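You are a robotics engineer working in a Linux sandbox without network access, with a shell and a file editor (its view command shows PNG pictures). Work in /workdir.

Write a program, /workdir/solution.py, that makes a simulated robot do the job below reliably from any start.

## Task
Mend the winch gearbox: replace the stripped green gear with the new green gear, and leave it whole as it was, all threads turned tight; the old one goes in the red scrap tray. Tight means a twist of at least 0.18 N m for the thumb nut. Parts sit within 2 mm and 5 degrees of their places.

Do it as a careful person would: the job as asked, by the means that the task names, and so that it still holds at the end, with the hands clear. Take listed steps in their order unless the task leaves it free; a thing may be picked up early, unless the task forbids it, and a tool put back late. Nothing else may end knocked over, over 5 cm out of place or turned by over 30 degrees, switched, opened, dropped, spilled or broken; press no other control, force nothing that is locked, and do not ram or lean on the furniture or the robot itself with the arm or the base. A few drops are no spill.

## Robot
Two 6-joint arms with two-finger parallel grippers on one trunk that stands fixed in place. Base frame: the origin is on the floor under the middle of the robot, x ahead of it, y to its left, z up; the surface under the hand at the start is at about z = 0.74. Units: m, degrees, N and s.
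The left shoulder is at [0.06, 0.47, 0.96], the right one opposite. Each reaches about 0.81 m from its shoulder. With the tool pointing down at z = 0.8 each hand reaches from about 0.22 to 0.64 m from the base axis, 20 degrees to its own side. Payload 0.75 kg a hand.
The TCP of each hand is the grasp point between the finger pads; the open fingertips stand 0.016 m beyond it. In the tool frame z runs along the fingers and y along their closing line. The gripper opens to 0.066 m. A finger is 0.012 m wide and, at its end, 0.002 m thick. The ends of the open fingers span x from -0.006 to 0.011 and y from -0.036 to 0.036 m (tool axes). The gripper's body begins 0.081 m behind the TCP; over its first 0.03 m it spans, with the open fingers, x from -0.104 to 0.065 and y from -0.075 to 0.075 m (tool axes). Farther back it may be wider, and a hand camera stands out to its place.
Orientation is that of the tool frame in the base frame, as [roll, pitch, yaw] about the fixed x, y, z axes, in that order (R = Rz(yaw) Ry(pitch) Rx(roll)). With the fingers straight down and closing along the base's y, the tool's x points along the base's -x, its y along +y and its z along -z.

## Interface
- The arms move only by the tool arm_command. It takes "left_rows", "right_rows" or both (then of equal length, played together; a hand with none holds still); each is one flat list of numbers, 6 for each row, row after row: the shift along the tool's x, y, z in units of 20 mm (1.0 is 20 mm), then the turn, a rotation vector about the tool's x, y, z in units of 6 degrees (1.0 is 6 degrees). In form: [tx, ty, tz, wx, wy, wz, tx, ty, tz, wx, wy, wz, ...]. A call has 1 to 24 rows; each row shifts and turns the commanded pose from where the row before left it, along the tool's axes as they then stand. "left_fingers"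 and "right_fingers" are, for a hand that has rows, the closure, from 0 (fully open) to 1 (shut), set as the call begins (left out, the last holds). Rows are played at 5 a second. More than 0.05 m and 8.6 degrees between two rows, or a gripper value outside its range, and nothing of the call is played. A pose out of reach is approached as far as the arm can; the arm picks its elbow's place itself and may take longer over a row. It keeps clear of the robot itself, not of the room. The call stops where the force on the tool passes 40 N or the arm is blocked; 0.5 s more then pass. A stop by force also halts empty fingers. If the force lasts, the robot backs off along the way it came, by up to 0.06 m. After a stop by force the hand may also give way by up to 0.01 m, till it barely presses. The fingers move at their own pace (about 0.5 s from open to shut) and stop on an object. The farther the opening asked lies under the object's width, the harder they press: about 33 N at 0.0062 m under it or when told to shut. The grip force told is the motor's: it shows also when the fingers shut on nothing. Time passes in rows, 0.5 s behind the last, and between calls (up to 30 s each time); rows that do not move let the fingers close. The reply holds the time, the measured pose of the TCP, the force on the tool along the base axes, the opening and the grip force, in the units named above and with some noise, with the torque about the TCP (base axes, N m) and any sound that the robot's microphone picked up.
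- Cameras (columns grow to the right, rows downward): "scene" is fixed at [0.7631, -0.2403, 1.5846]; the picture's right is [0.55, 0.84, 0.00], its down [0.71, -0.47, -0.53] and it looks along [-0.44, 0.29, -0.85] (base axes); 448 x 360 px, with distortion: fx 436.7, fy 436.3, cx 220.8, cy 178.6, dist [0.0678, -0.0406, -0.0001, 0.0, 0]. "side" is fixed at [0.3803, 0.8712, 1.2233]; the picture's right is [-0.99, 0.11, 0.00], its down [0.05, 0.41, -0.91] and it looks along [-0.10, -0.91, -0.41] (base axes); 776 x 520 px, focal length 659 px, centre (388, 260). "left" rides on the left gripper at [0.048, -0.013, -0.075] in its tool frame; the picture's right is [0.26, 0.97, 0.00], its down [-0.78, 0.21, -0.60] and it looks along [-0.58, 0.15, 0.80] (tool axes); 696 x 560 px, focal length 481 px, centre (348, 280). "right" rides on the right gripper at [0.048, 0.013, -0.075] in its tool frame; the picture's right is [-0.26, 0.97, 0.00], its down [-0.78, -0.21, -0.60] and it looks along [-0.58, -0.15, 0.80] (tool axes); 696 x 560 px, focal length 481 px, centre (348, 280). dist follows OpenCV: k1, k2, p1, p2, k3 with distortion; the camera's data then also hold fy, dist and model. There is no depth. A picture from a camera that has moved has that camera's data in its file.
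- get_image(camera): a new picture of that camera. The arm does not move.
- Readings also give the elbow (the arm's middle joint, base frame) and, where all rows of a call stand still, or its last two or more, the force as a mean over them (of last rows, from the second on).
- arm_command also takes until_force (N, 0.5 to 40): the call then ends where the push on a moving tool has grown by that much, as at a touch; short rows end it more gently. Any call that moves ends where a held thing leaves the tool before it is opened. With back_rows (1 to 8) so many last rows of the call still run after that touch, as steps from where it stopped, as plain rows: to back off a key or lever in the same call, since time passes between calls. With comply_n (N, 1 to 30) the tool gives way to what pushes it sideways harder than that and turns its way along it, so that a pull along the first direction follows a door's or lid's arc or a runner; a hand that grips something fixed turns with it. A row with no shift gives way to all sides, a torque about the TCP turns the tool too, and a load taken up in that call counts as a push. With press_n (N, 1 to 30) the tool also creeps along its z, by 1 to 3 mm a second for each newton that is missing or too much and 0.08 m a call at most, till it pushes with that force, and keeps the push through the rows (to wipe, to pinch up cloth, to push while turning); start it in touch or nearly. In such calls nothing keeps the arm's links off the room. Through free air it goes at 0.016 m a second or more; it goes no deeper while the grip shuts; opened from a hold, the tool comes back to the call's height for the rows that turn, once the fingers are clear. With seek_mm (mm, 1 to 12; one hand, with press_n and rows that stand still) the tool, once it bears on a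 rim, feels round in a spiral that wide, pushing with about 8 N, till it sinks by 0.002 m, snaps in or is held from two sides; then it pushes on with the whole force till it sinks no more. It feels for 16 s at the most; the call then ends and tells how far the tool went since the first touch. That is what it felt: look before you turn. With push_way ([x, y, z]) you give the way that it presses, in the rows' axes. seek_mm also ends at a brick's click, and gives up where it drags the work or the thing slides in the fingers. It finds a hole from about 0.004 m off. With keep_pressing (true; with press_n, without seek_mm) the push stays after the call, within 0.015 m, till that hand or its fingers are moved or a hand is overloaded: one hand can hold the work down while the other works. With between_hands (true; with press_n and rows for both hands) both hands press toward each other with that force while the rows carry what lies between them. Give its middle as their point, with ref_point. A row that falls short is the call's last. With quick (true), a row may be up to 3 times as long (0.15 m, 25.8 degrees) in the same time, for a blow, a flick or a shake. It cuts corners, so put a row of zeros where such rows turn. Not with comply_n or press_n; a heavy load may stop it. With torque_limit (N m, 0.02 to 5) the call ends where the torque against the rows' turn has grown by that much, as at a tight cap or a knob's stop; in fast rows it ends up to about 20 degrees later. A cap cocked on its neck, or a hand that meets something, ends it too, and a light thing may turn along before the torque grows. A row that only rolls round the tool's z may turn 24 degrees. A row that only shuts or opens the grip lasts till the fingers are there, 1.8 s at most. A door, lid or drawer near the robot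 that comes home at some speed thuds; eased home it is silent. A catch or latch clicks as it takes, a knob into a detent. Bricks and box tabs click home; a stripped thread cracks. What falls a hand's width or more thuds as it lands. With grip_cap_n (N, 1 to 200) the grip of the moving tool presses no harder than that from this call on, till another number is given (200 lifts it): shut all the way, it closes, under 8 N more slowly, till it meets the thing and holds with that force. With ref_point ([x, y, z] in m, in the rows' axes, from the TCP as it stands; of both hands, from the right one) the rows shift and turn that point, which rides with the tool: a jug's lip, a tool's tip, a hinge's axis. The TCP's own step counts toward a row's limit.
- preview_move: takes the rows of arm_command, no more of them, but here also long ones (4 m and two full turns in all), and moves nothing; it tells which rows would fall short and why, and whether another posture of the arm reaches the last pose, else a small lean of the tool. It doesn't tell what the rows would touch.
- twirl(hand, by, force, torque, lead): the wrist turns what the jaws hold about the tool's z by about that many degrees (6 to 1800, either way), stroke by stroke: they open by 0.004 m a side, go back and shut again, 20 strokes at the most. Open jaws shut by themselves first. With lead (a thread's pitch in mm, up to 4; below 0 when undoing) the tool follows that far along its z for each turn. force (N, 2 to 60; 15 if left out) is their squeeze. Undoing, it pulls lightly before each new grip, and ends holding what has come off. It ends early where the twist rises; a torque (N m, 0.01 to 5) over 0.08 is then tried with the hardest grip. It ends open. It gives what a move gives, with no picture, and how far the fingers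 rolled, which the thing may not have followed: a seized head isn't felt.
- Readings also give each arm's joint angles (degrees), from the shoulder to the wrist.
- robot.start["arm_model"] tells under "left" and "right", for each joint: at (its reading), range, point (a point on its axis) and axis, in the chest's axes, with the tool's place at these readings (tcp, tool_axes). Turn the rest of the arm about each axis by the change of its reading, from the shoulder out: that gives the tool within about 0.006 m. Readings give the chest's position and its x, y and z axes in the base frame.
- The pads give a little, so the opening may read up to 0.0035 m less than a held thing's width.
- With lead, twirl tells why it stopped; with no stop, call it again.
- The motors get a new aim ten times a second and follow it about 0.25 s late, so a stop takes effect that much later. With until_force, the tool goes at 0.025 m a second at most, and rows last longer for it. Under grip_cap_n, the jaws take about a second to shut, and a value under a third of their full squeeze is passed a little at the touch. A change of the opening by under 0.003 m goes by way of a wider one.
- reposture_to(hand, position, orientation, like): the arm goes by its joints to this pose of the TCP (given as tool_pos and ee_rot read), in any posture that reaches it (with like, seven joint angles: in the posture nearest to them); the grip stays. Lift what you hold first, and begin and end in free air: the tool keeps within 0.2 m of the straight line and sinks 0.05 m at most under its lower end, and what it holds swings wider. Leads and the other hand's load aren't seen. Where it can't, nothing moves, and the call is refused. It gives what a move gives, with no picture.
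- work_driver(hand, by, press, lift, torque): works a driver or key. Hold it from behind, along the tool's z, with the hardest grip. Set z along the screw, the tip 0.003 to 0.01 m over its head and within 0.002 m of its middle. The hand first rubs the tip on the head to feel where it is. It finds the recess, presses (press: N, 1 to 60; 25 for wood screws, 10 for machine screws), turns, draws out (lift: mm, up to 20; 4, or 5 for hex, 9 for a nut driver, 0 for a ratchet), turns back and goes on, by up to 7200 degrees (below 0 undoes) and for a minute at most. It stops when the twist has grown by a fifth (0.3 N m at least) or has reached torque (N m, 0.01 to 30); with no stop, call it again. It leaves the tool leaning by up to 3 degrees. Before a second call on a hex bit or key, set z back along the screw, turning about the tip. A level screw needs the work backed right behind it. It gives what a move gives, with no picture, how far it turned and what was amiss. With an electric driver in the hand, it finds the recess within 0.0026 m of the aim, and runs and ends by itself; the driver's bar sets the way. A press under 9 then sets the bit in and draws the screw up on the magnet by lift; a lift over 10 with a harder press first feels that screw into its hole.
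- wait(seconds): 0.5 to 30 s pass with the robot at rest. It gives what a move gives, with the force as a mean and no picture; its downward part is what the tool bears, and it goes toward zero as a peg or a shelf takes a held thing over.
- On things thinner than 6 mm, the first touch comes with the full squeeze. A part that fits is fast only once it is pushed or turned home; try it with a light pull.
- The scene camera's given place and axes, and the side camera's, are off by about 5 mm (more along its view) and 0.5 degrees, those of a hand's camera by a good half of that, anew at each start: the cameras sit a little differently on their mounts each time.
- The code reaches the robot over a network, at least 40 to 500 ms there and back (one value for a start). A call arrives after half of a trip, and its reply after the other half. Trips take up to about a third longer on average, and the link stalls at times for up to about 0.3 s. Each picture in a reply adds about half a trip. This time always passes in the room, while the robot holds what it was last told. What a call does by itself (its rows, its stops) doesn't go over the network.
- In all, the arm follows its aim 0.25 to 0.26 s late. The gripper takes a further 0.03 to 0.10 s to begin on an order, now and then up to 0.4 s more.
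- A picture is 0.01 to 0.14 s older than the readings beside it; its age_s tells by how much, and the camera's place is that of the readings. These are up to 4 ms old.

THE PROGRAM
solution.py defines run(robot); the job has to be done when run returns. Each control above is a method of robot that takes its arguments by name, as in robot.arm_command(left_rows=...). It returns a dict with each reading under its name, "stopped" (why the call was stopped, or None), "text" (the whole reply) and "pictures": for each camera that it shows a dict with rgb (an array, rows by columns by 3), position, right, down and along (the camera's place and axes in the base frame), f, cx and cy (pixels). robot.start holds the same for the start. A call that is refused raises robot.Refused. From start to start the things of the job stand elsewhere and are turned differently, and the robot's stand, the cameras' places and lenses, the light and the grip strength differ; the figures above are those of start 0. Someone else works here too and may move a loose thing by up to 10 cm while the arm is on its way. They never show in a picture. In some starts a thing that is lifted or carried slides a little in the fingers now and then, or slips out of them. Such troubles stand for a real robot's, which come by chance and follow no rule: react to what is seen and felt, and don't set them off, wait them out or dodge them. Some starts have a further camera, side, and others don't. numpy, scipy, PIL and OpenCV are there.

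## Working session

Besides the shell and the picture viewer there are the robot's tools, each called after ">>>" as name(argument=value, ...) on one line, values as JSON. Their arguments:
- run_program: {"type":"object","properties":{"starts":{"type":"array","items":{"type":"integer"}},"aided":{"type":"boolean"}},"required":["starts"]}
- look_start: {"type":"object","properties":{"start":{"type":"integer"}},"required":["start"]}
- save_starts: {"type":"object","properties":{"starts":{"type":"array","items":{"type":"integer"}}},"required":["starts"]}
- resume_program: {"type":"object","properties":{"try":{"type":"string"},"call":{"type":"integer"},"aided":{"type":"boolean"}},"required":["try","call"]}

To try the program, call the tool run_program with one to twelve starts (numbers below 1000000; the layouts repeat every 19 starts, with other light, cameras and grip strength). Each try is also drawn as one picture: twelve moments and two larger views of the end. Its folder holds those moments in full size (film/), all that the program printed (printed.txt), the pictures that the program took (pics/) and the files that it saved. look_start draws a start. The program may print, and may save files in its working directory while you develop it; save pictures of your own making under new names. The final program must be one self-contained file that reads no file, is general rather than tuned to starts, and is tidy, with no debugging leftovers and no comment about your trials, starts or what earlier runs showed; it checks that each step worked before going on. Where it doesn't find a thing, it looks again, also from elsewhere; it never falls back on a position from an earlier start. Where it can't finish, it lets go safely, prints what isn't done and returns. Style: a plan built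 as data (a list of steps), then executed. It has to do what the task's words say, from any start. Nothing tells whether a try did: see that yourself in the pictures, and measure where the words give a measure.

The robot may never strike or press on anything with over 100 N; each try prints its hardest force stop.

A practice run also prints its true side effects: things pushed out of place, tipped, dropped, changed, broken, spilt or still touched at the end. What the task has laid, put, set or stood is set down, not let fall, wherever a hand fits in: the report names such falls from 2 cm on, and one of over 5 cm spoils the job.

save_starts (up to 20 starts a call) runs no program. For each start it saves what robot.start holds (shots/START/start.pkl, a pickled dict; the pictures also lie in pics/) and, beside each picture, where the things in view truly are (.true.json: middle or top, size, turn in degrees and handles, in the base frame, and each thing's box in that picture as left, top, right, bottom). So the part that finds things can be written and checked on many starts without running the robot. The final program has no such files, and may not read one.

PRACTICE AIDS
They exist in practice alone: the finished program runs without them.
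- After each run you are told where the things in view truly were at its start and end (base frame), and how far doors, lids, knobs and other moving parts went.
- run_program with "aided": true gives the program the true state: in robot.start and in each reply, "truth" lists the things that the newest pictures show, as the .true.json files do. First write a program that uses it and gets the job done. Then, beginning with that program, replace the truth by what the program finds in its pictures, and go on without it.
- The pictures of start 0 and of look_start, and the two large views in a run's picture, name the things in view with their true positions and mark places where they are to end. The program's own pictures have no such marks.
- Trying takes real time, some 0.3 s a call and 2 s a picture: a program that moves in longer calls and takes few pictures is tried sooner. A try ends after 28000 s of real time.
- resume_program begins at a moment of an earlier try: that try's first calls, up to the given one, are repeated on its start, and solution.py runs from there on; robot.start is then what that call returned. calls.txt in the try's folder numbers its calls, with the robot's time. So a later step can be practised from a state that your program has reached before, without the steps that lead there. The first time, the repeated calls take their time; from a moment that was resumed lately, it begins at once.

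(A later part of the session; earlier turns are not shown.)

>>> run_program(starts=[6,8,10,32,19,20,21,22,23,34,31,35], aided=true)

```text
start 6: the program ran to its end; ended at 807 s after 464 calls; force stops 0; side effects: none; picture: runs/029_start6/film.png
truly, at the start (base frame, m): gearbox case middle [0.36, -0.056, 0.786], turned -92.0 degrees; orange gear middle [0.361, -0.038, 0.795], turned -92.0 degrees; green gear middle [0.443, 0.155, 0.757], turned 9.0 degrees; blue drum gear middle [0.359, -0.111, 0.804], turned -92.0 degrees; bridge bar middle [0.36, -0.056, 0.822], turned -92.0 degrees; thumb nut middle [0.363, 0.044, 0.832], turned -92.0 degrees; thumb nut middle [0.358, -0.156, 0.832], turned -92.0 degrees; stripped green gear middle [0.362, -0.075, 0.8], turned -92.0 degrees; winch scrap top [0.37, -0.293, 0.744], turned -122.0 degrees; red scrap tray middle [0.37, -0.293, 0.755], turned -122.0 degrees; nine-hole beam middle [0.56, -0.26, 0.745], turned -28.0 degrees; peg board middle [0.406, 0.292, 0.752], turned -64.0 degrees; model wheel middle [0.594, -0.1, 0.755], turned -58.0 degrees; twenty-four-tooth gear middle [0.58, 0.12, 0.747], turned -50.0 degrees; thirty-six-tooth gear middle [0.58, 0.061, 0.747], turned -78.0 degrees; thirty-six-tooth gear middle [0.59, -0.34, 0.743], turned -90.0 degrees
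truly, at the end (base frame, m): gearbox case middle [0.354, -0.056, 0.786], turned -93.0 degrees; orange gear middle [0.355, -0.038, 0.795], turned -91.0 degrees; green gear middle [0.354, -0.074, 0.8], turned 2.0 degrees; blue drum gear middle [0.352, -0.11, 0.804], turned -86.0 degrees; bridge bar middle [0.354, -0.056, 0.822], turned -93.0 degrees; thumb nut middle [0.359, 0.044, 0.832], turned 173.0 degrees; thumb nut middle [0.35, -0.156, 0.832], turned 167.0 degrees; stripped green gear middle [0.374, -0.296, 0.761], turned -125.0 degrees; winch scrap top [0.37, -0.293, 0.744], turned -122.0 degrees; programming lead plug middle [0.532, 0.669, 0.968], turned -90.0 degrees; main mouse middle [0.416, 0.624, 0.761], turned -48.0 degrees; red scrap tray middle [0.37, -0.293, 0.755], turned -122.0 degrees; main mouse second button middle [0.446, 0.631, 0.767], slid to -0.0 (shut 0.0, open 0.001); hard mouse pad middle [0.387, 0.643, 0.741], turned -87.0 degrees; peg board middle [0.406, 0.292, 0.752], turned -64.0 degrees; memory stick middle [0.534, 0.434, 0.744], turned -70.0 degrees
truly, parts that move: main mouse second button slides from 0 (shut) to 1 (open) mm: -0 at the start, -0 to -0 on the way, -0 at the end; main mouse wheel turns from 0 (shut) to 360 (open) degrees: -0 at the start, -0 to -0 on the way, -0 at the end; generator crank turns from 0 (shut) to 360 (open) degrees: -0 at the start, -0 to -0 on the way, -0 at the end; generator pinion turns from 0 (shut) to 360 (open) degrees: 0 at the start, 0 to 0 on the way, 0 at the end; main mouse main button slides from 0 (shut) to 1 (open) mm: -0 at the start, -0 to -0 on the way, -0 at the end; tower power button slides from 0 (shut) to 2 (open) mm: -0 at the start, -0 to -0 on the way, -0 at the end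; top drawer slides from 0 (shut) to 380 (open) mm: 0 at the start, 0 to 0 on the way, 0 at the end
Reached step 13 of 13

start 8: the program ran to its end; ended at 858 s after 497 calls; force stops 0; side effects: none; picture: runs/029_start8/film.png
truly, at the start (base frame, m): gearbox case middle [0.356, -0.125, 0.786], turned -131.0 degrees; orange gear middle [0.368, -0.111, 0.795], turned -131.0 degrees; green gear middle [0.377, 0.172, 0.77], turned -94.0 degrees; blue drum gear middle [0.321, -0.166, 0.804], turned -131.0 degrees; bridge bar middle [0.356, -0.125, 0.822], turned -131.0 degrees; thumb nut middle [0.422, -0.049, 0.832], turned -131.0 degrees; thumb nut middle [0.291, -0.2, 0.832], turned -131.0 degrees; stripped green gear middle [0.346, -0.14, 0.8], turned -131.0 degrees; winch scrap top [0.354, -0.342, 0.744], turned -62.0 degrees; red scrap tray middle [0.354, -0.342, 0.755], turned -62.0 degrees; nine-hole beam middle [0.51, -0.36, 0.745], turned -28.0 degrees; peg board middle [0.32, 0.131, 0.752], turned -68.0 degrees; thirty-six-tooth gear middle [0.54, -0.44, 0.743], turned -90.0 degrees; model wheel middle [0.596, -0.26, 0.755], turned -62.0 degrees; model wheel middle [0.544, -0.2, 0.755], turned -58.0 degrees; generator crank middle [0.613, -0.6, 0.823], turned to -0.0 degrees (shut 0.0, open 360.0)
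truly, at the end (base frame, m): gearbox case middle [0.35, -0.133, 0.786], turned -131.0 degrees; orange gear middle [0.362, -0.119, 0.795], turned -130.0 degrees; green gear middle [0.338, -0.146, 0.8], turned -121.0 degrees; blue drum gear middle [0.314, -0.174, 0.804], turned -134.0 degrees; bridge bar middle [0.35, -0.133, 0.822], turned -132.0 degrees; thumb nut middle [0.416, -0.058, 0.832], turned 121.0 degrees; thumb nut middle [0.283, -0.208, 0.832], turned 142.0 degrees; stripped green gear middle [0.352, -0.344, 0.761], turned -153.0 degrees; winch scrap top [0.354, -0.342, 0.744], turned -62.0 degrees; disc tray middle [0.558, 0.532, 1.036], slid to 0.0 (shut 0.0, open 0.14); main mouse middle [0.366, 0.524, 0.761], turned -48.0 degrees; main mouse second button middle [0.396, 0.531, 0.767], slid to -0.0 (shut 0.0, open 0.001); hard mouse pad middle [0.337, 0.543, 0.741], turned -87.0 degrees; red scrap tray middle [0.354, -0.342, 0.755], turned -62.0 degrees; memory stick middle [0.484, 0.334, 0.744], turned -70.0 degrees; nine-hole beam middle [0.51, -0.36, 0.745], turned -28.0 degrees
truly, parts that move: generator crank turns from 0 (shut) to 360 (open) degrees: -0 at the start, -0 to -0 on the way, -0 at the end; disc tray slides from 0 (shut) to 140 (open) mm: 0 at the start, 0 to 0 on the way, 0 at the end; main mouse second button slides from 0 (shut) to 1 (open) mm: -0 at the start, -0 to -0 on the way, -0 at the end; main mouse wheel turns from 0 (shut) to 360 (open) degrees: -0 at the start, -0 to -0 on the way, -0 at the end; main mouse main button slides from 0 (shut) to 1 (open) mm: -0 at the start, -0 to -0 on the way, -0 at the end; tower power button slides from 0 (shut) to 2 (open) mm: -0 at the start, -0 to -0 on the way, -0 at the end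; generator pinion turns from 0 (shut) to 360 (open) degrees: 0 at the start, 0 to 0 on the way, 0 at the end; top drawer slides from 0 (shut) to 380 (open) mm: 0 at the start, 0 to 0 on the way, 0 at the end
Reached step 13 of 13

start 10: the program ran to its end; ended at 1047 s after 605 calls; force stops 1, the hardest at 40 N; side effects: none; picture: runs/029_start10/film.png
truly, at the start (base frame, m): gearbox case middle [0.464, 0.052, 0.786], turned -83.0 degrees; orange gear middle [0.462, 0.07, 0.795], turned -83.0 degrees; green gear middle [0.366, 0.369, 0.77], turned -13.0 degrees; blue drum gear middle [0.47, -0.002, 0.804], turned -83.0 degrees; bridge bar middle [0.464, 0.052, 0.822], turned -83.0 degrees; thumb nut middle [0.452, 0.152, 0.832], turned -83.0 degrees; thumb nut middle [0.476, -0.047, 0.832], turned -83.0 degrees; stripped green gear middle [0.468, 0.035, 0.8], turned -83.0 degrees; winch scrap top [0.366, -0.189, 0.744], turned -76.0 degrees; red scrap tray middle [0.366, -0.189, 0.755], turned -76.0 degrees; peg board middle [0.358, 0.356, 0.752], turned -86.0 degrees; nine-hole beam middle [0.56, -0.16, 0.745], turned -28.0 degrees
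truly, at the end (base frame, m): gearbox case middle [0.448, 0.049, 0.786], turned -87.0 degrees; orange gear middle [0.447, 0.067, 0.795], turned -86.0 degrees; green gear middle [0.449, 0.031, 0.8], turned -172.0 degrees; blue drum gear middle [0.451, -0.006, 0.804], turned 99.0 degrees; bridge bar middle [0.448, 0.049, 0.822], turned -87.0 degrees; thumb nut middle [0.443, 0.149, 0.832], turned -164.0 degrees; thumb nut middle [0.454, -0.051, 0.832], turned -168.0 degrees; stripped green gear middle [0.363, -0.193, 0.761], turned -166.0 degrees; winch scrap top [0.366, -0.189, 0.744], turned -76.0 degrees; peg board middle [0.358, 0.356, 0.752], turned -86.0 degrees; memory stick middle [0.534, 0.534, 0.744], turned -70.0 degrees; fifteen-hole beam middle [0.578, 0.434, 0.749], turned -88.0 degrees; rubber stamp middle [0.58, -0.6, 0.779], turned -90.0 degrees; red scrap tray middle [0.366, -0.189, 0.755], turned -76.0 degrees; hard mouse pad middle [0.387, 0.743, 0.741], turned -87.0 degrees; eleven-hole beam middle [0.606, 0.44, 0.749], turned -91.0 degrees
truly, parts that move: generator crank turns from 0 (shut) to 360 (open) degrees: -0 at the start, -0 to -0 on the way, -0 at the end; top drawer slides from 0 (shut) to 380 (open) mm: 0 at the start, 0 to 0 on the way, 0 at the end; main mouse second button slides from 0 (shut) to 1 (open) mm: -0 at the start, -0 to -0 on the way, -0 at the end; main mouse wheel turns from 0 (shut) to 360 (open) degrees: -0 at the start, -0 to -0 on the way, -0 at the end; main mouse main button slides from 0 (shut) to 1 (open) mm: -0 at the start, -0 to -0 on the way, -0 at the end
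screw on the motor-end nut: the fingers missed the motor-end nut
screw on the drum-end nut: the drum-end nut does not catch its thread
screw on the drum-end nut: the drum-end nut does not catch its thread
screw on the drum-end nut: the right hand was stopped
screw on the drum-end nut: the drum-end nut does not catch its thread
Reached step 13 of 13

start 32: the program ran to its end; ended at 877 s after 480 calls; force stops 0; side effects: none; picture: runs/029_start32/film.png
truly, at the start (base frame, m): gearbox case middle [0.368, 0.026, 0.786], turned -131.0 degrees; orange gear middle [0.379, 0.04, 0.795], turned -131.0 degrees; green gear middle [0.342, 0.312, 0.765], turned 92.0 degrees; blue drum gear middle [0.332, -0.015, 0.804], turned -131.0 degrees; bridge bar middle [0.368, 0.026, 0.822], turned -131.0 degrees; thumb nut middle [0.433, 0.102, 0.832], turned -131.0 degrees; thumb nut middle [0.302, -0.049, 0.832], turned -131.0 degrees; stripped green gear middle [0.357, 0.011, 0.8], turned -131.0 degrees; winch scrap top [0.359, -0.26, 0.744], turned -106.0 degrees; peg board middle [0.374, 0.255, 0.752], turned -96.0 degrees; twenty-four-tooth gear middle [0.53, 0.17, 0.747], turned -50.0 degrees; forty-tooth gear middle [0.53, 0.229, 0.747], turned -126.0 degrees; thirty-six-tooth gear middle [0.53, 0.111, 0.747], turned -78.0 degrees; gears tray middle [0.56, 0.17, 0.76], turned -90.0 degrees; forty-tooth gear middle [0.59, 0.17, 0.747], turned -95.0 degrees; twenty-tooth gear middle [0.59, 0.229, 0.747], turned -111.0 degrees
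truly, at the end (base frame, m): gearbox case middle [0.359, 0.022, 0.786], turned -128.0 degrees; orange gear middle [0.37, 0.037, 0.795], turned -126.0 degrees; green gear middle [0.348, 0.008, 0.8], turned 79.0 degrees; blue drum gear middle [0.325, -0.02, 0.804], turned -126.0 degrees; bridge bar middle [0.359, 0.022, 0.822], turned -128.0 degrees; thumb nut middle [0.42, 0.101, 0.832], turned 143.0 degrees; thumb nut middle [0.298, -0.057, 0.832], turned 137.0 degrees; stripped green gear middle [0.362, -0.262, 0.761], turned -165.0 degrees; winch scrap top [0.359, -0.26, 0.744], turned -106.0 degrees; programming lead plug middle [0.482, 0.719, 0.968], turned -90.0 degrees; memory stick middle [0.484, 0.484, 0.744], turned -70.0 degrees; disc tray middle [0.558, 0.682, 1.036], slid to 0.0 (shut 0.0, open 0.14); main mouse middle [0.366, 0.674, 0.761], turned -48.0 degrees; main mouse second button middle [0.396, 0.681, 0.767], slid to -0.0 (shut 0.0, open 0.001); red scrap tray middle [0.359, -0.26, 0.755], turned -106.0 degrees; peg board middle [0.374, 0.255, 0.752], turned -96.0 degrees
truly, parts that move: generator pinion turns from 0 (shut) to 360 (open) degrees: 0 at the start, 0 to 0 on the way, 0 at the end; generator crank turns from 0 (shut) to 360 (open) degrees: -0 at the start, -0 to -0 on the way, -0 at the end; main mouse second button slides from 0 (shut) to 1 (open) mm: -0 at the start, -0 to -0 on the way, -0 at the end; tower power button slides from 0 (shut) to 2 (open) mm: -0 at the start, -0 to -0 on the way, -0 at the end; disc tray slides from 0 (shut) to 140 (open) mm: 0 at the start, 0 to 0 on the way, 0 at the end; top drawer slides from 0 (shut) to 380 (open) mm: 0 at the start, 0 to 0 on the way, 0 at the end
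Reached step 13 of 13

start 19: the program ran to its end; ended at 839 s after 486 calls; force stops 0; side effects: none; picture: runs/029_start19/film.png
truly, at the start (base frame, m): gearbox case middle [0.437, 0.046, 0.786], turned -113.0 degrees; orange gear middle [0.444, 0.063, 0.795], turned -113.0 degrees; green gear middle [0.413, 0.346, 0.764], turned -134.0 degrees; blue drum gear middle [0.416, -0.004, 0.804], turned -113.0 degrees; bridge bar middle [0.437, 0.046, 0.822], turned -113.0 degrees; thumb nut middle [0.475, 0.138, 0.832], turned -113.0 degrees; thumb nut middle [0.398, -0.046, 0.832], turned -113.0 degrees; stripped green gear middle [0.432, 0.028, 0.8], turned -113.0 degrees; winch scrap top [0.438, -0.162, 0.744], turned -102.0 degrees; peg board middle [0.446, 0.295, 0.752], turned -75.0 degrees; red scrap tray middle [0.438, -0.162, 0.755], turned -102.0 degrees; thirty-six-tooth gear middle [0.63, 0.111, 0.747], turned -78.0 degrees; twenty-four-tooth gear middle [0.63, 0.17, 0.747], turned -50.0 degrees; forty-tooth gear middle [0.63, 0.229, 0.747], turned -126.0 degrees; gears tray middle [0.66, 0.17, 0.76], turned -90.0 degrees
truly, at the end (base frame, m): gearbox case middle [0.43, 0.045, 0.786], turned -115.0 degrees; orange gear middle [0.437, 0.061, 0.795], turned -113.0 degrees; green gear middle [0.422, 0.028, 0.8], turned -172.0 degrees; blue drum gear middle [0.407, -0.005, 0.804], turned -175.0 degrees; bridge bar middle [0.43, 0.045, 0.822], turned -115.0 degrees; thumb nut middle [0.471, 0.136, 0.832], turned 158.0 degrees; thumb nut middle [0.388, -0.046, 0.832], turned 141.0 degrees; stripped green gear middle [0.442, -0.165, 0.761], turned -102.0 degrees; winch scrap top [0.438, -0.162, 0.744], turned -102.0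 degrees; peg board middle [0.446, 0.295, 0.752], turned -75.0 degrees; main mouse middle [0.466, 0.674, 0.761], turned -48.0 degrees; programming lead plug middle [0.581, 0.719, 0.968], turned -90.0 degrees; hard mouse pad middle [0.437, 0.693, 0.741], turned -87.0 degrees; main mouse second button middle [0.496, 0.681, 0.767], slid to -0.0 (shut 0.0, open 0.001); memory stick middle [0.584, 0.484, 0.744], turned -70.0 degrees; disc tray middle [0.658, 0.682, 1.036], slid to 0.0 (shut 0.0, open 0.14)
truly, parts that move: main mouse second button slides from 0 (shut) to 1 (open) mm: -0 at the start, -0 to -0 on the way, -0 at the end; main mouse wheel turns from 0 (shut) to 360 (open) degrees: -0 at the start, -0 to -0 on the way, -0 at the end; main mouse main button slides from 0 (shut) to 1 (open) mm: -0 at the start, -0 to -0 on the way, -0 at the end; disc tray slides from 0 (shut) to 140 (open) mm: 0 at the start, 0 to 0 on the way, 0 at the end; generator crank turns from 0 (shut) to 360 (open) degrees: -0 at the start, -0 to -0 on the way, -0 at the end; top drawer slides from 0 (shut) to 380 (open) mm: 0 at the start, 0 to 0 on the way, 0 at the end
Reached step 13 of 13

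start 20: the program ran to its end; ended at 976 s after 500 calls; force stops 0; side effects: none; picture: runs/029_start20/film.png
truly, at the start (base frame, m): gearbox case middle [0.458, -0.142, 0.786], turned -89.0 degrees; orange gear middle [0.458, -0.124, 0.795], turned -89.0 degrees; green gear middle [0.489, 0.107, 0.763], turned -36.0 degrees; blue drum gear middle [0.459, -0.196, 0.804], turned -89.0 degrees; bridge bar middle [0.458, -0.142, 0.822], turned -89.0 degrees; thumb nut middle [0.457, -0.042, 0.832], turned -89.0 degrees; thumb nut middle [0.459, -0.242, 0.832], turned -89.0 degrees; stripped green gear middle [0.461, -0.16, 0.8], turned -89.0 degrees; winch scrap top [0.414, -0.369, 0.744], turned -110.0 degrees; peg board middle [0.401, 0.142, 0.752], turned -68.0 degrees; red scrap tray middle [0.414, -0.369, 0.755], turned -110.0 degrees; nine-hole beam middle [0.56, -0.36, 0.745], turned -28.0 degrees; thirty-six-tooth gear middle [0.59, -0.44, 0.743], turned -90.0 degrees; twenty-four-tooth gear middle [0.58, 0.02, 0.747], turned -50.0 degrees; forty-tooth gear middle [0.58, 0.079, 0.747], turned -126.0 degrees; model wheel middle [0.594, -0.2, 0.755], turned -58.0 degrees
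truly, at the end (base frame, m): gearbox case middle [0.45, -0.141, 0.786], turned -91.0 degrees; orange gear middle [0.45, -0.123, 0.795], turned -93.0 degrees; green gear middle [0.45, -0.16, 0.8], turned -60.0 degrees; blue drum gear middle [0.449, -0.196, 0.804], turned -91.0 degrees; bridge bar middle [0.45, -0.141, 0.822], turned -91.0 degrees; thumb nut middle [0.452, -0.041, 0.832], turned 172.0 degrees; thumb nut middle [0.448, -0.241, 0.832], turned 180.0 degrees; stripped green gear middle [0.419, -0.373, 0.761], turned -127.0 degrees; winch scrap top [0.415, -0.369, 0.744], turned -110.0 degrees; programming lead plug middle [0.532, 0.569, 0.968], turned -90.0 degrees; main mouse middle [0.416, 0.524, 0.761], turned -48.0 degrees; main mouse second button middle [0.446, 0.531, 0.767], slid to -0.0 (shut 0.0, open 0.001); hard mouse pad middle [0.387, 0.543, 0.741], turned -87.0 degrees; red scrap tray middle [0.415, -0.369, 0.755], turned -110.0 degrees; disc tray middle [0.608, 0.532, 1.036], slid to 0.0 (shut 0.0, open 0.14); memory stick middle [0.534, 0.334, 0.744], turned -70.0 degrees
truly, parts that move: main mouse second button slides from 0 (shut) to 1 (open) mm: -0 at the start, -0 to -0 on the way, -0 at the end; disc tray slides from 0 (shut) to 140 (open) mm: 0 at the start, 0 to 0 on the way, 0 at the end; main mouse wheel turns from 0 (shut) to 360 (open) degrees: -0 at the start, -0 to -0 on the way, -0 at the end; main mouse main button slides from 0 (shut) to 1 (open) mm: -0 at the start, -0 to -0 on the way, -0 at the end; tower power button slides from 0 (shut) to 2 (open) mm: -0 at the start, -0 to -0 on the way, -0 at the end; generator crank turns from 0 (shut) to 360 (open) degrees: -0 at the start, -0 to -0 on the way, -0 at the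 end; top drawer slides from 0 (shut) to 380 (open) mm: 0 at the start, 0 to 0 on the way, 0 at the end
Reached step 13 of 13

start 21: the program ran to its end; ended at 985 s after 479 calls; force stops 0; side effects: none; picture: runs/029_start21/film.png
truly, at the start (base frame, m): gearbox case middle [0.331, 0.054, 0.786], turned -55.0 degrees; orange gear middle [0.321, 0.069, 0.795], turned -55.0 degrees; green gear middle [0.33, 0.238, 0.769], turned 3.0 degrees; blue drum gear middle [0.363, 0.01, 0.804], turned -55.0 degrees; bridge bar middle [0.331, 0.054, 0.822], turned -55.0 degrees; thumb nut middle [0.274, 0.136, 0.832], turned -55.0 degrees; thumb nut middle [0.389, -0.027, 0.832], turned -55.0 degrees; stripped green gear middle [0.344, 0.041, 0.8], turned -55.0 degrees; winch scrap top [0.38, -0.191, 0.744], turned -95.0 degrees; peg board middle [0.373, 0.277, 0.752], turned -84.0 degrees; thirty-six-tooth gear middle [0.53, 0.111, 0.747], turned -78.0 degrees; twenty-four-tooth gear middle [0.53, 0.17, 0.747], turned -50.0 degrees; forty-tooth gear middle [0.53, 0.229, 0.747], turned -126.0 degrees; gears tray middle [0.56, 0.17, 0.76], turned -90.0 degrees; red scrap tray middle [0.38, -0.191, 0.755], turned -95.0 degrees; forty-tooth gear middle [0.59, 0.17, 0.747], turned -95.0 degrees
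truly, at the end (base frame, m): gearbox case middle [0.326, 0.054, 0.786], turned -58.0 degrees; orange gear middle [0.316, 0.069, 0.795], turned -57.0 degrees; green gear middle [0.335, 0.038, 0.8], turned -20.0 degrees; blue drum gear middle [0.354, 0.008, 0.804], turned -58.0 degrees; bridge bar middle [0.326, 0.054, 0.822], turned -58.0 degrees; thumb nut middle [0.273, 0.139, 0.832], turned -154.0 degrees; thumb nut middle [0.378, -0.031, 0.832], turned -151.0 degrees; stripped green gear middle [0.386, -0.192, 0.761], turned -96.0 degrees; winch scrap top [0.38, -0.191, 0.744], turned -95.0 degrees; programming lead plug middle [0.482, 0.719, 0.968], turned -90.0 degrees; tower power button middle [0.491, 0.68, 0.854], slid to -0.0 (shut 0.0, open 0.002); memory stick middle [0.484, 0.484, 0.744], turned -70.0 degrees; disc tray middle [0.558, 0.682, 1.036], slid to 0.0 (shut 0.0, open 0.14); main mouse middle [0.366, 0.674, 0.761], turned -48.0 degrees; main mouse second button middle [0.396, 0.681, 0.767], slid to -0.0 (shut 0.0, open 0.001); peg board middle [0.373, 0.277, 0.752], turned -84.0 degrees
truly, parts that move: tower power button slides from 0 (shut) to 2 (open) mm: -0 at the start, -0 to -0 on the way, -0 at the end; disc tray slides from 0 (shut) to 140 (open) mm: 0 at the start, 0 to 0 on the way, 0 at the end; main mouse second button slides from 0 (shut) to 1 (open) mm: -0 at the start, -0 to -0 on the way, -0 at the end; generator crank turns from 0 (shut) to 360 (open) degrees: -0 at the start, -0 to -0 on the way, -0 at the end; main mouse wheel turns from 0 (shut) to 360 (open) degrees: -0 at the start, -0 to -0 on the way, -0 at the end; main mouse main button slides from 0 (shut) to 1 (open) mm: -0 at the start, -0 to -0 on the way, -0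 at the end
Reached step 13 of 13

start 22: the program ran to its end; ended at 835 s after 472 calls; force stops 0; side effects: none; picture: runs/029_start22/film.png
truly, at the start (base frame, m): gearbox case middle [0.413, 0.001, 0.786], turned -71.0 degrees; orange gear middle [0.407, 0.018, 0.795], turned -71.0 degrees; green gear middle [0.494, 0.272, 0.77], turned 3.0 degrees; blue drum gear middle [0.43, -0.051, 0.804], turned -71.0 degrees; bridge bar middle [0.413, 0.001, 0.822], turned -71.0 degrees; thumb nut middle [0.38, 0.096, 0.832], turned -71.0 degrees; thumb nut middle [0.445, -0.094, 0.832], turned -71.0 degrees; stripped green gear middle [0.421, -0.016, 0.8], turned -71.0 degrees; winch scrap top [0.482, -0.299, 0.744], turned -89.0 degrees; red scrap tray middle [0.482, -0.299, 0.755], turned -89.0 degrees; peg board middle [0.426, 0.247, 0.752], turned -69.0 degrees; nine-hole beam middle [0.61, -0.26, 0.745], turned -28.0 degrees; model wheel middle [0.644, -0.1, 0.755], turned -58.0 degrees; wheels tray middle [0.67, -0.1, 0.76], turned -90.0 degrees; model wheel middle [0.696, -0.16, 0.755], turned -62.0 degrees; twenty-four-tooth gear middle [0.63, 0.12, 0.747], turned -50.0 degrees
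truly, at the end (base frame, m): gearbox case middle [0.404, 0.001, 0.786], turned -74.0 degrees; orange gear middle [0.399, 0.019, 0.795], turned -72.0 degrees; green gear middle [0.41, -0.016, 0.8], turned -49.0 degrees; blue drum gear middle [0.42, -0.051, 0.804], turned -97.0 degrees; bridge bar middle [0.405, 0.001, 0.822], turned -74.0 degrees; thumb nut middle [0.376, 0.097, 0.832], turned -168.0 degrees; thumb nut middle [0.432, -0.095, 0.832], turned -163.0 degrees; stripped green gear middle [0.489, -0.301, 0.761], turned -121.0 degrees; winch scrap top [0.482, -0.299, 0.744], turned -89.0 degrees; main mouse middle [0.466, 0.624, 0.761], turned -48.0 degrees; programming lead plug middle [0.582, 0.669, 0.968], turned -90.0 degrees; hard mouse pad middle [0.437, 0.643, 0.741], turned -87.0 degrees; main mouse second button middle [0.496, 0.631, 0.767], slid to -0.0 (shut 0.0, open 0.001); red scrap tray middle [0.482, -0.299, 0.755], turned -89.0 degrees; peg board middle [0.425, 0.247, 0.752], turned -68.0 degrees; memory stick middle [0.584, 0.434, 0.744], turned -70.0 degrees
truly, parts that move: main mouse second button slides from 0 (shut) to 1 (open) mm: -0 at the start, -0 to -0 on the way, -0 at the end; main mouse main button slides from 0 (shut) to 1 (open) mm: -0 at the start, -0 to -0 on the way, -0 at the end; main mouse wheel turns from 0 (shut) to 360 (open) degrees: -0 at the start, -0 to -0 on the way, -0 at the end; top drawer slides from 0 (shut) to 380 (open) mm: 0 at the start, 0 to 0 on the way, 0 at the end; generator crank turns from 0 (shut) to 360 (open) degrees: -0 at the start, -0 to -0 on the way, -0 at the end
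Reached step 13 of 13

start 23: the program ran to its end; ended at 1641 s after 783 calls; force stops 0; side effects: none; picture: runs/029_start23/film.png
truly, at the start (base frame, m): gearbox case middle [0.479, -0.094, 0.786], turned -97.0 degrees; orange gear middle [0.481, -0.076, 0.795], turned -97.0 degrees; green gear middle [0.461, 0.157, 0.765], turned 129.0 degrees; blue drum gear middle [0.472, -0.148, 0.804], turned -97.0 degrees; bridge bar middle [0.479, -0.094, 0.822], turned -97.0 degrees; thumb nut middle [0.492, 0.005, 0.832], turned -97.0 degrees; thumb nut middle [0.466, -0.194, 0.832], turned -97.0 degrees; stripped green gear middle [0.479, -0.113, 0.8], turned -97.0 degrees; winch scrap top [0.466, -0.357, 0.744], turned -81.0 degrees; red scrap tray middle [0.466, -0.357, 0.755], turned -81.0 degrees; nine-hole beam middle [0.61, -0.31, 0.745], turned -28.0 degrees; thirty-six-tooth gear middle [0.64, -0.39, 0.743], turned -90.0 degrees; generator crank middle [0.713, -0.55, 0.823], turned to -0.0 degrees (shut 0.0, open 360.0); peg board middle [0.447, 0.209, 0.752], turned -85.0 degrees; generator pinion middle [0.723, -0.585, 0.84], turned to 0.0 degrees (shut 0.0, open 360.0); model wheel middle [0.696, -0.21, 0.755], turned -62.0 degrees
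truly, at the end (base frame, m): gearbox case middle [0.475, -0.089, 0.786], turned -96.0 degrees; orange gear middle [0.477, -0.071, 0.795], turned -95.0 degrees; green gear middle [0.473, -0.107, 0.8], turned 138.0 degrees; blue drum gear middle [0.469, -0.143, 0.804], turned -102.0 degrees; bridge bar middle [0.475, -0.089, 0.822], turned -96.0 degrees; thumb nut middle [0.486, 0.01, 0.832], turned -64.0 degrees; thumb nut middle [0.464, -0.188, 0.832], turned -180.0 degrees; stripped green gear middle [0.469, -0.36, 0.761], turned -113.0 degrees; winch scrap top [0.466, -0.357, 0.744], turned -81.0 degrees; main mouse middle [0.466, 0.574, 0.761], turned -48.0 degrees; hard mouse pad middle [0.437, 0.593, 0.741], turned -87.0 degrees; red scrap tray middle [0.466, -0.357, 0.755], turned -81.0 degrees; main mouse second button middle [0.496, 0.581, 0.767], slid to -0.0 (shut 0.0, open 0.001); memory stick middle [0.584, 0.384, 0.744], turned -70.0 degrees; peg board middle [0.447, 0.209, 0.752], turned -85.0 degrees; nine-hole beam middle [0.61, -0.31, 0.745], turned -28.0 degrees
truly, parts that move: generator crank turns from 0 (shut) to 360 (open) degrees: -0 at the start, -0 to -0 on the way, -0 at the end; generator pinion turns from 0 (shut) to 360 (open) degrees: 0 at the start, 0 to 0 on the way, 0 at the end; main mouse second button slides from 0 (shut) to 1 (open) mm: -0 at the start, -0 to -0 on the way, -0 at the end; main mouse main button slides from 0 (shut) to 1 (open) mm: -0 at the start, -0 to -0 on the way, -0 at the end; main mouse wheel turns from 0 (shut) to 360 (open) degrees: -0 at the start, -0 to -0 on the way, -0 at the end; tower power button slides from 0 (shut) to 2 (open) mm: -0 at the start, -0 to -0 on the way, -0 at the end
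fit the new gear: the new gear is not down on its seat
screw on the motor-end nut: the fingers do not get round the motor-end nut
screw on the motor-end nut: the fingers do not get round the motor-end nut
screw on the drum-end nut: the drum-end nut has slid in the fingers
Reached step 13 of 13

start 34: the program ran to its end; ended at 1584 s after 921 calls; force stops 0; side effects: none; picture: runs/029_start34/film.png
truly, at the start (base frame, m): gearbox case middle [0.403, -0.068, 0.786], turned -134.0 degrees; orange gear middle [0.415, -0.054, 0.795], turned -134.0 degrees; green gear middle [0.352, 0.088, 0.769], turned -83.0 degrees; blue drum gear middle [0.365, -0.107, 0.804], turned -134.0 degrees; bridge bar middle [0.403, -0.068, 0.822], turned -134.0 degrees; thumb nut middle [0.472, 0.005, 0.832], turned -134.0 degrees; thumb nut middle [0.334, -0.14, 0.832], turned -134.0 degrees; stripped green gear middle [0.392, -0.082, 0.8], turned -134.0 degrees; winch scrap top [0.395, -0.274, 0.744], turned 103.0 degrees; red scrap tray middle [0.395, -0.274, 0.755], turned 103.0 degrees; peg board middle [0.38, 0.141, 0.752], turned -65.0 degrees; nine-hole beam middle [0.56, -0.36, 0.745], turned -28.0 degrees; model wheel middle [0.594, -0.2, 0.755], turned -58.0 degrees; wheels tray middle [0.62, -0.2, 0.76], turned -90.0 degrees; model wheel middle [0.646, -0.26, 0.755], turned -62.0 degrees; twenty-four-tooth gear middle [0.58, 0.02, 0.747], turned -50.0 degrees
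truly, at the end (base frame, m): gearbox case middle [0.411, -0.068, 0.786], turned -138.0 degrees; orange gear middle [0.424, -0.056, 0.795], turned -137.0 degrees; green gear middle [0.397, -0.08, 0.8], turned -96.0 degrees; blue drum gear middle [0.37, -0.105, 0.804], turned -141.0 degrees; bridge bar middle [0.411, -0.068, 0.822], turned -138.0 degrees; thumb nut middle [0.485, -0.001, 0.832], turned -177.0 degrees; thumb nut middle [0.343, -0.556, 0.747], turned 4.0 degrees; stripped green gear middle [0.397, -0.279, 0.761], turned -152.0 degrees; winch scrap top [0.395, -0.274, 0.744], turned 103.0 degrees; hard mouse pad middle [0.387, 0.543, 0.741], turned -87.0 degrees; red scrap tray middle [0.395, -0.274, 0.755], turned 103.0 degrees; nine-hole beam middle [0.56, -0.36, 0.745], turned -28.0 degrees; thirty-six-tooth gear middle [0.59, -0.44, 0.743], turned -90.0 degrees; peg board middle [0.38, 0.141, 0.752], turned -65.0 degrees; generator crank middle [0.663, -0.6, 0.823], turned to -0.0 degrees (shut 0.0, open 360.0); generator pinion middle [0.673, -0.635, 0.84], turned to 0.0 degrees (shut 0.0, open 360.0)
truly, parts that move: main mouse wheel turns from 0 (shut) to 360 (open) degrees: -0 at the start, -0 to -0 on the way, -0 at the end; main mouse second button slides from 0 (shut) to 1 (open) mm: -0 at the start, -0 to -0 on the way, -0 at the end; top drawer slides from 0 (shut) to 380 (open) mm: 0 at the start, 0 to 0 on the way, 0 at the end; generator crank turns from 0 (shut) to 360 (open) degrees: -0 at the start, -0 to -0 on the way, -0 at the end; generator pinion turns from 0 (shut) to 360 (open) degrees: 0 at the start, 0 to 0 on the way, 0 at the end; main mouse main button slides from 0 (shut) to 1 (open) mm: -0 at the start, -0 to -0 on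 the way, -0 at the end; tower power button slides from 0 (shut) to 2 (open) mm: -0 at the start, -0 to -0 on the way, -0 at the end
unscrew the motor-end nut: the fingers do not get round the motor-end nut
screw on the motor-end nut: the left hand was stopped as it turned
screw on the motor-end nut: the left hand was stopped as it turned
screw on the motor-end nut: the left hand was stopped as it turned
screw on the motor-end nut: the gearbox is no longer where it was
screw on the motor-end nut: the left hand was stopped as it turned
screw on the motor-end nut: the left hand was stopped as it turned
screw on the motor-end nut: the fingers do not get round the motor-end nut
screw on the motor-end nut: the gearbox is no longer where it was
Not done from screw on the motor-end nut

start 31: the program ran to its end; ended at 981 s after 473 calls; force stops 0; side effects: none; picture: runs/029_start31/film.png
truly, at the start (base frame, m): gearbox case middle [0.394, -0.121, 0.786], turned -91.0 degrees; orange gear middle [0.394, -0.103, 0.795], turned -91.0 degrees; green gear middle [0.364, 0.163, 0.77], turned -46.0 degrees; blue drum gear middle [0.393, -0.175, 0.804], turned -91.0 degrees; bridge bar middle [0.394, -0.121, 0.822], turned -91.0 degrees; thumb nut middle [0.395, -0.021, 0.832], turned -91.0 degrees; thumb nut middle [0.393, -0.221, 0.832], turned -91.0 degrees; stripped green gear middle [0.396, -0.139, 0.8], turned -91.0 degrees; winch scrap top [0.41, -0.373, 0.744], turned -81.0 degrees; red scrap tray middle [0.41, -0.373, 0.755], turned -81.0 degrees; peg board middle [0.421, 0.204, 0.752], turned -81.0 degrees; thirty-six-tooth gear middle [0.58, 0.011, 0.747], turned -78.0 degrees; twenty-four-tooth gear middle [0.58, 0.07, 0.747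], turned -50.0 degrees; forty-tooth gear middle [0.58, 0.129, 0.747], turned -126.0 degrees; nine-hole beam middle [0.56, -0.31, 0.745], turned -28.0 degrees; gears tray middle [0.61, 0.07, 0.76], turned -90.0 degrees
truly, at the end (base frame, m): gearbox case middle [0.384, -0.121, 0.786], turned -88.0 degrees; orange gear middle [0.384, -0.103, 0.795], turned -86.0 degrees; green gear middle [0.385, -0.139, 0.8], turned -20.0 degrees; blue drum gear middle [0.386, -0.175, 0.804], turned -86.0 degrees; bridge bar middle [0.385, -0.121, 0.822], turned -88.0 degrees; thumb nut middle [0.381, -0.021, 0.832], turned 178.0 degrees; thumb nut middle [0.388, -0.221, 0.832], turned 175.0 degrees; stripped green gear middle [0.411, -0.376, 0.761], turned -127.0 degrees; winch scrap top [0.41, -0.373, 0.744], turned -81.0 degrees; red scrap tray middle [0.41, -0.373, 0.755], turned -81.0 degrees; main mouse middle [0.416, 0.574, 0.761], turned -48.0 degrees; main mouse second button middle [0.446, 0.581, 0.767], slid to -0.0 (shut 0.0, open 0.001); hard mouse pad middle [0.387, 0.593, 0.741], turned -87.0 degrees; memory stick middle [0.534, 0.384, 0.744], turned -70.0 degrees; thirty-six-tooth gear middle [0.59, -0.39, 0.743], turned -90.0 degrees; nine-hole beam middle [0.56, -0.31, 0.745], turned -28.0 degrees
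truly, parts that move: main mouse second button slides from 0 (shut) to 1 (open) mm: -0 at the start, -0 to -0 on the way, -0 at the end; main mouse main button slides from 0 (shut) to 1 (open) mm: -0 at the start, -0 to -0 on the way, -0 at the end; main mouse wheel turns from 0 (shut) to 360 (open) degrees: -0 at the start, -0 to -0 on the way, -0 at the end; tower power button slides from 0 (shut) to 2 (open) mm: -0 at the start, -0 to -0 on the way, -0 at the end; top drawer slides from 0 (shut) to 380 (open) mm: 0 at the start, 0 to 0 on the way, 0 at the end; generator crank turns from 0 (shut) to 360 (open) degrees: -0 at the start, -0 to -0 on the way, -0 at the end
fit the bridge bar: the bridge bar is not in the fingers
Reached step 13 of 13

start 35: the program ran to its end; ended at 725 s after 376 calls; force stops 7, the hardest at 65 N; side effects: none; picture: runs/029_start35/film.png
truly, at the start (base frame, m): gearbox case middle [0.375, 0.061, 0.786], turned -129.0 degrees; orange gear middle [0.387, 0.075, 0.795], turned -129.0 degrees; green gear middle [0.402, 0.372, 0.757], turned 31.0 degrees; blue drum gear middle [0.341, 0.018, 0.804], turned -129.0 degrees; bridge bar middle [0.375, 0.061, 0.822], turned -129.0 degrees; thumb nut middle [0.438, 0.139, 0.832], turned -129.0 degrees; thumb nut middle [0.313, -0.017, 0.832], turned -129.0 degrees; stripped green gear middle [0.366, 0.045, 0.8], turned -129.0 degrees; winch scrap top [0.373, -0.178, 0.744], turned 150.0 degrees; peg board middle [0.44, 0.288, 0.752], turned -92.0 degrees; red scrap tray middle [0.373, -0.178, 0.755], turned 150.0 degrees; forty-tooth gear middle [0.58, 0.179, 0.747], turned -126.0 degrees; fifteen-hole beam middle [0.578, 0.334, 0.749], turned -88.0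 degrees; twenty-four-tooth gear middle [0.58, 0.12, 0.747], turned -50.0 degrees; memory stick middle [0.534, 0.434, 0.744], turned -70.0 degrees; eleven-hole beam middle [0.606, 0.34, 0.749], turned -91.0 degrees
truly, at the end (base frame, m): gearbox case middle [0.375, 0.059, 0.786], turned -129.0 degrees; orange gear middle [0.386, 0.074, 0.795], turned -127.0 degrees; green gear middle [0.364, 0.045, 0.8], turned -6.0 degrees; blue drum gear middle [0.341, 0.017, 0.804], turned -162.0 degrees; bridge bar middle [0.38, -0.029, 0.744], turned -128.0 degrees; thumb nut middle [0.323, 0.164, 0.747], turned 80.0 degrees; thumb nut middle [0.332, -0.332, 0.747], turned 46.0 degrees; stripped green gear middle [0.377, -0.179, 0.761], turned -149.0 degrees; winch scrap top [0.373, -0.178, 0.744], turned 150.0 degrees; main mouse middle [0.416, 0.624, 0.761], turned -48.0 degrees; main mouse second button middle [0.446, 0.631, 0.767], slid to -0.0 (shut 0.0, open 0.001); hard mouse pad middle [0.387, 0.643, 0.741], turned -87.0 degrees; peg board middle [0.44, 0.288, 0.752], turned -92.0 degrees; memory stick middle [0.534, 0.434, 0.744], turned -70.0 degrees; fifteen-hole beam middle [0.578, 0.334, 0.749], turned -88.0 degrees; red scrap tray middle [0.373, -0.178, 0.755], turned 150.0 degrees
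truly, parts that move: generator crank turns from 0 (shut) to 360 (open) degrees: -0 at the start, -0 to -0 on the way, -0 at the end; generator pinion turns from 0 (shut) to 360 (open) degrees: 0 at the start, 0 to 0 on the way, 0 at the end; main mouse second button slides from 0 (shut) to 1 (open) mm: -0 at the start, -0 to -0 on the way, -0 at the end; tower power button slides from 0 (shut) to 2 (open) mm: -0 at the start, -0 to -0 on the way, -0 at the end; main mouse wheel turns from 0 (shut) to 360 (open) degrees: -0 at the start, -0 to -0 on the way, -0 at the end; top drawer slides from 0 (shut) to 380 (open) mm: 0 at the start, 0 to 0 on the way, 0 at the end
fit the bridge bar: the bridge bar is not down on its seat
fit the bridge bar: the left hand was stopped
fit the bridge bar: the left hand was stopped
fit the bridge bar: the left hand was stopped
fit the bridge bar: the left hand was stopped
fit the bridge bar: the left hand was stopped
fit the bridge bar: the left hand was stopped
fit the bridge bar: the left hand was stopped
Not done from fit the bridge bar
```

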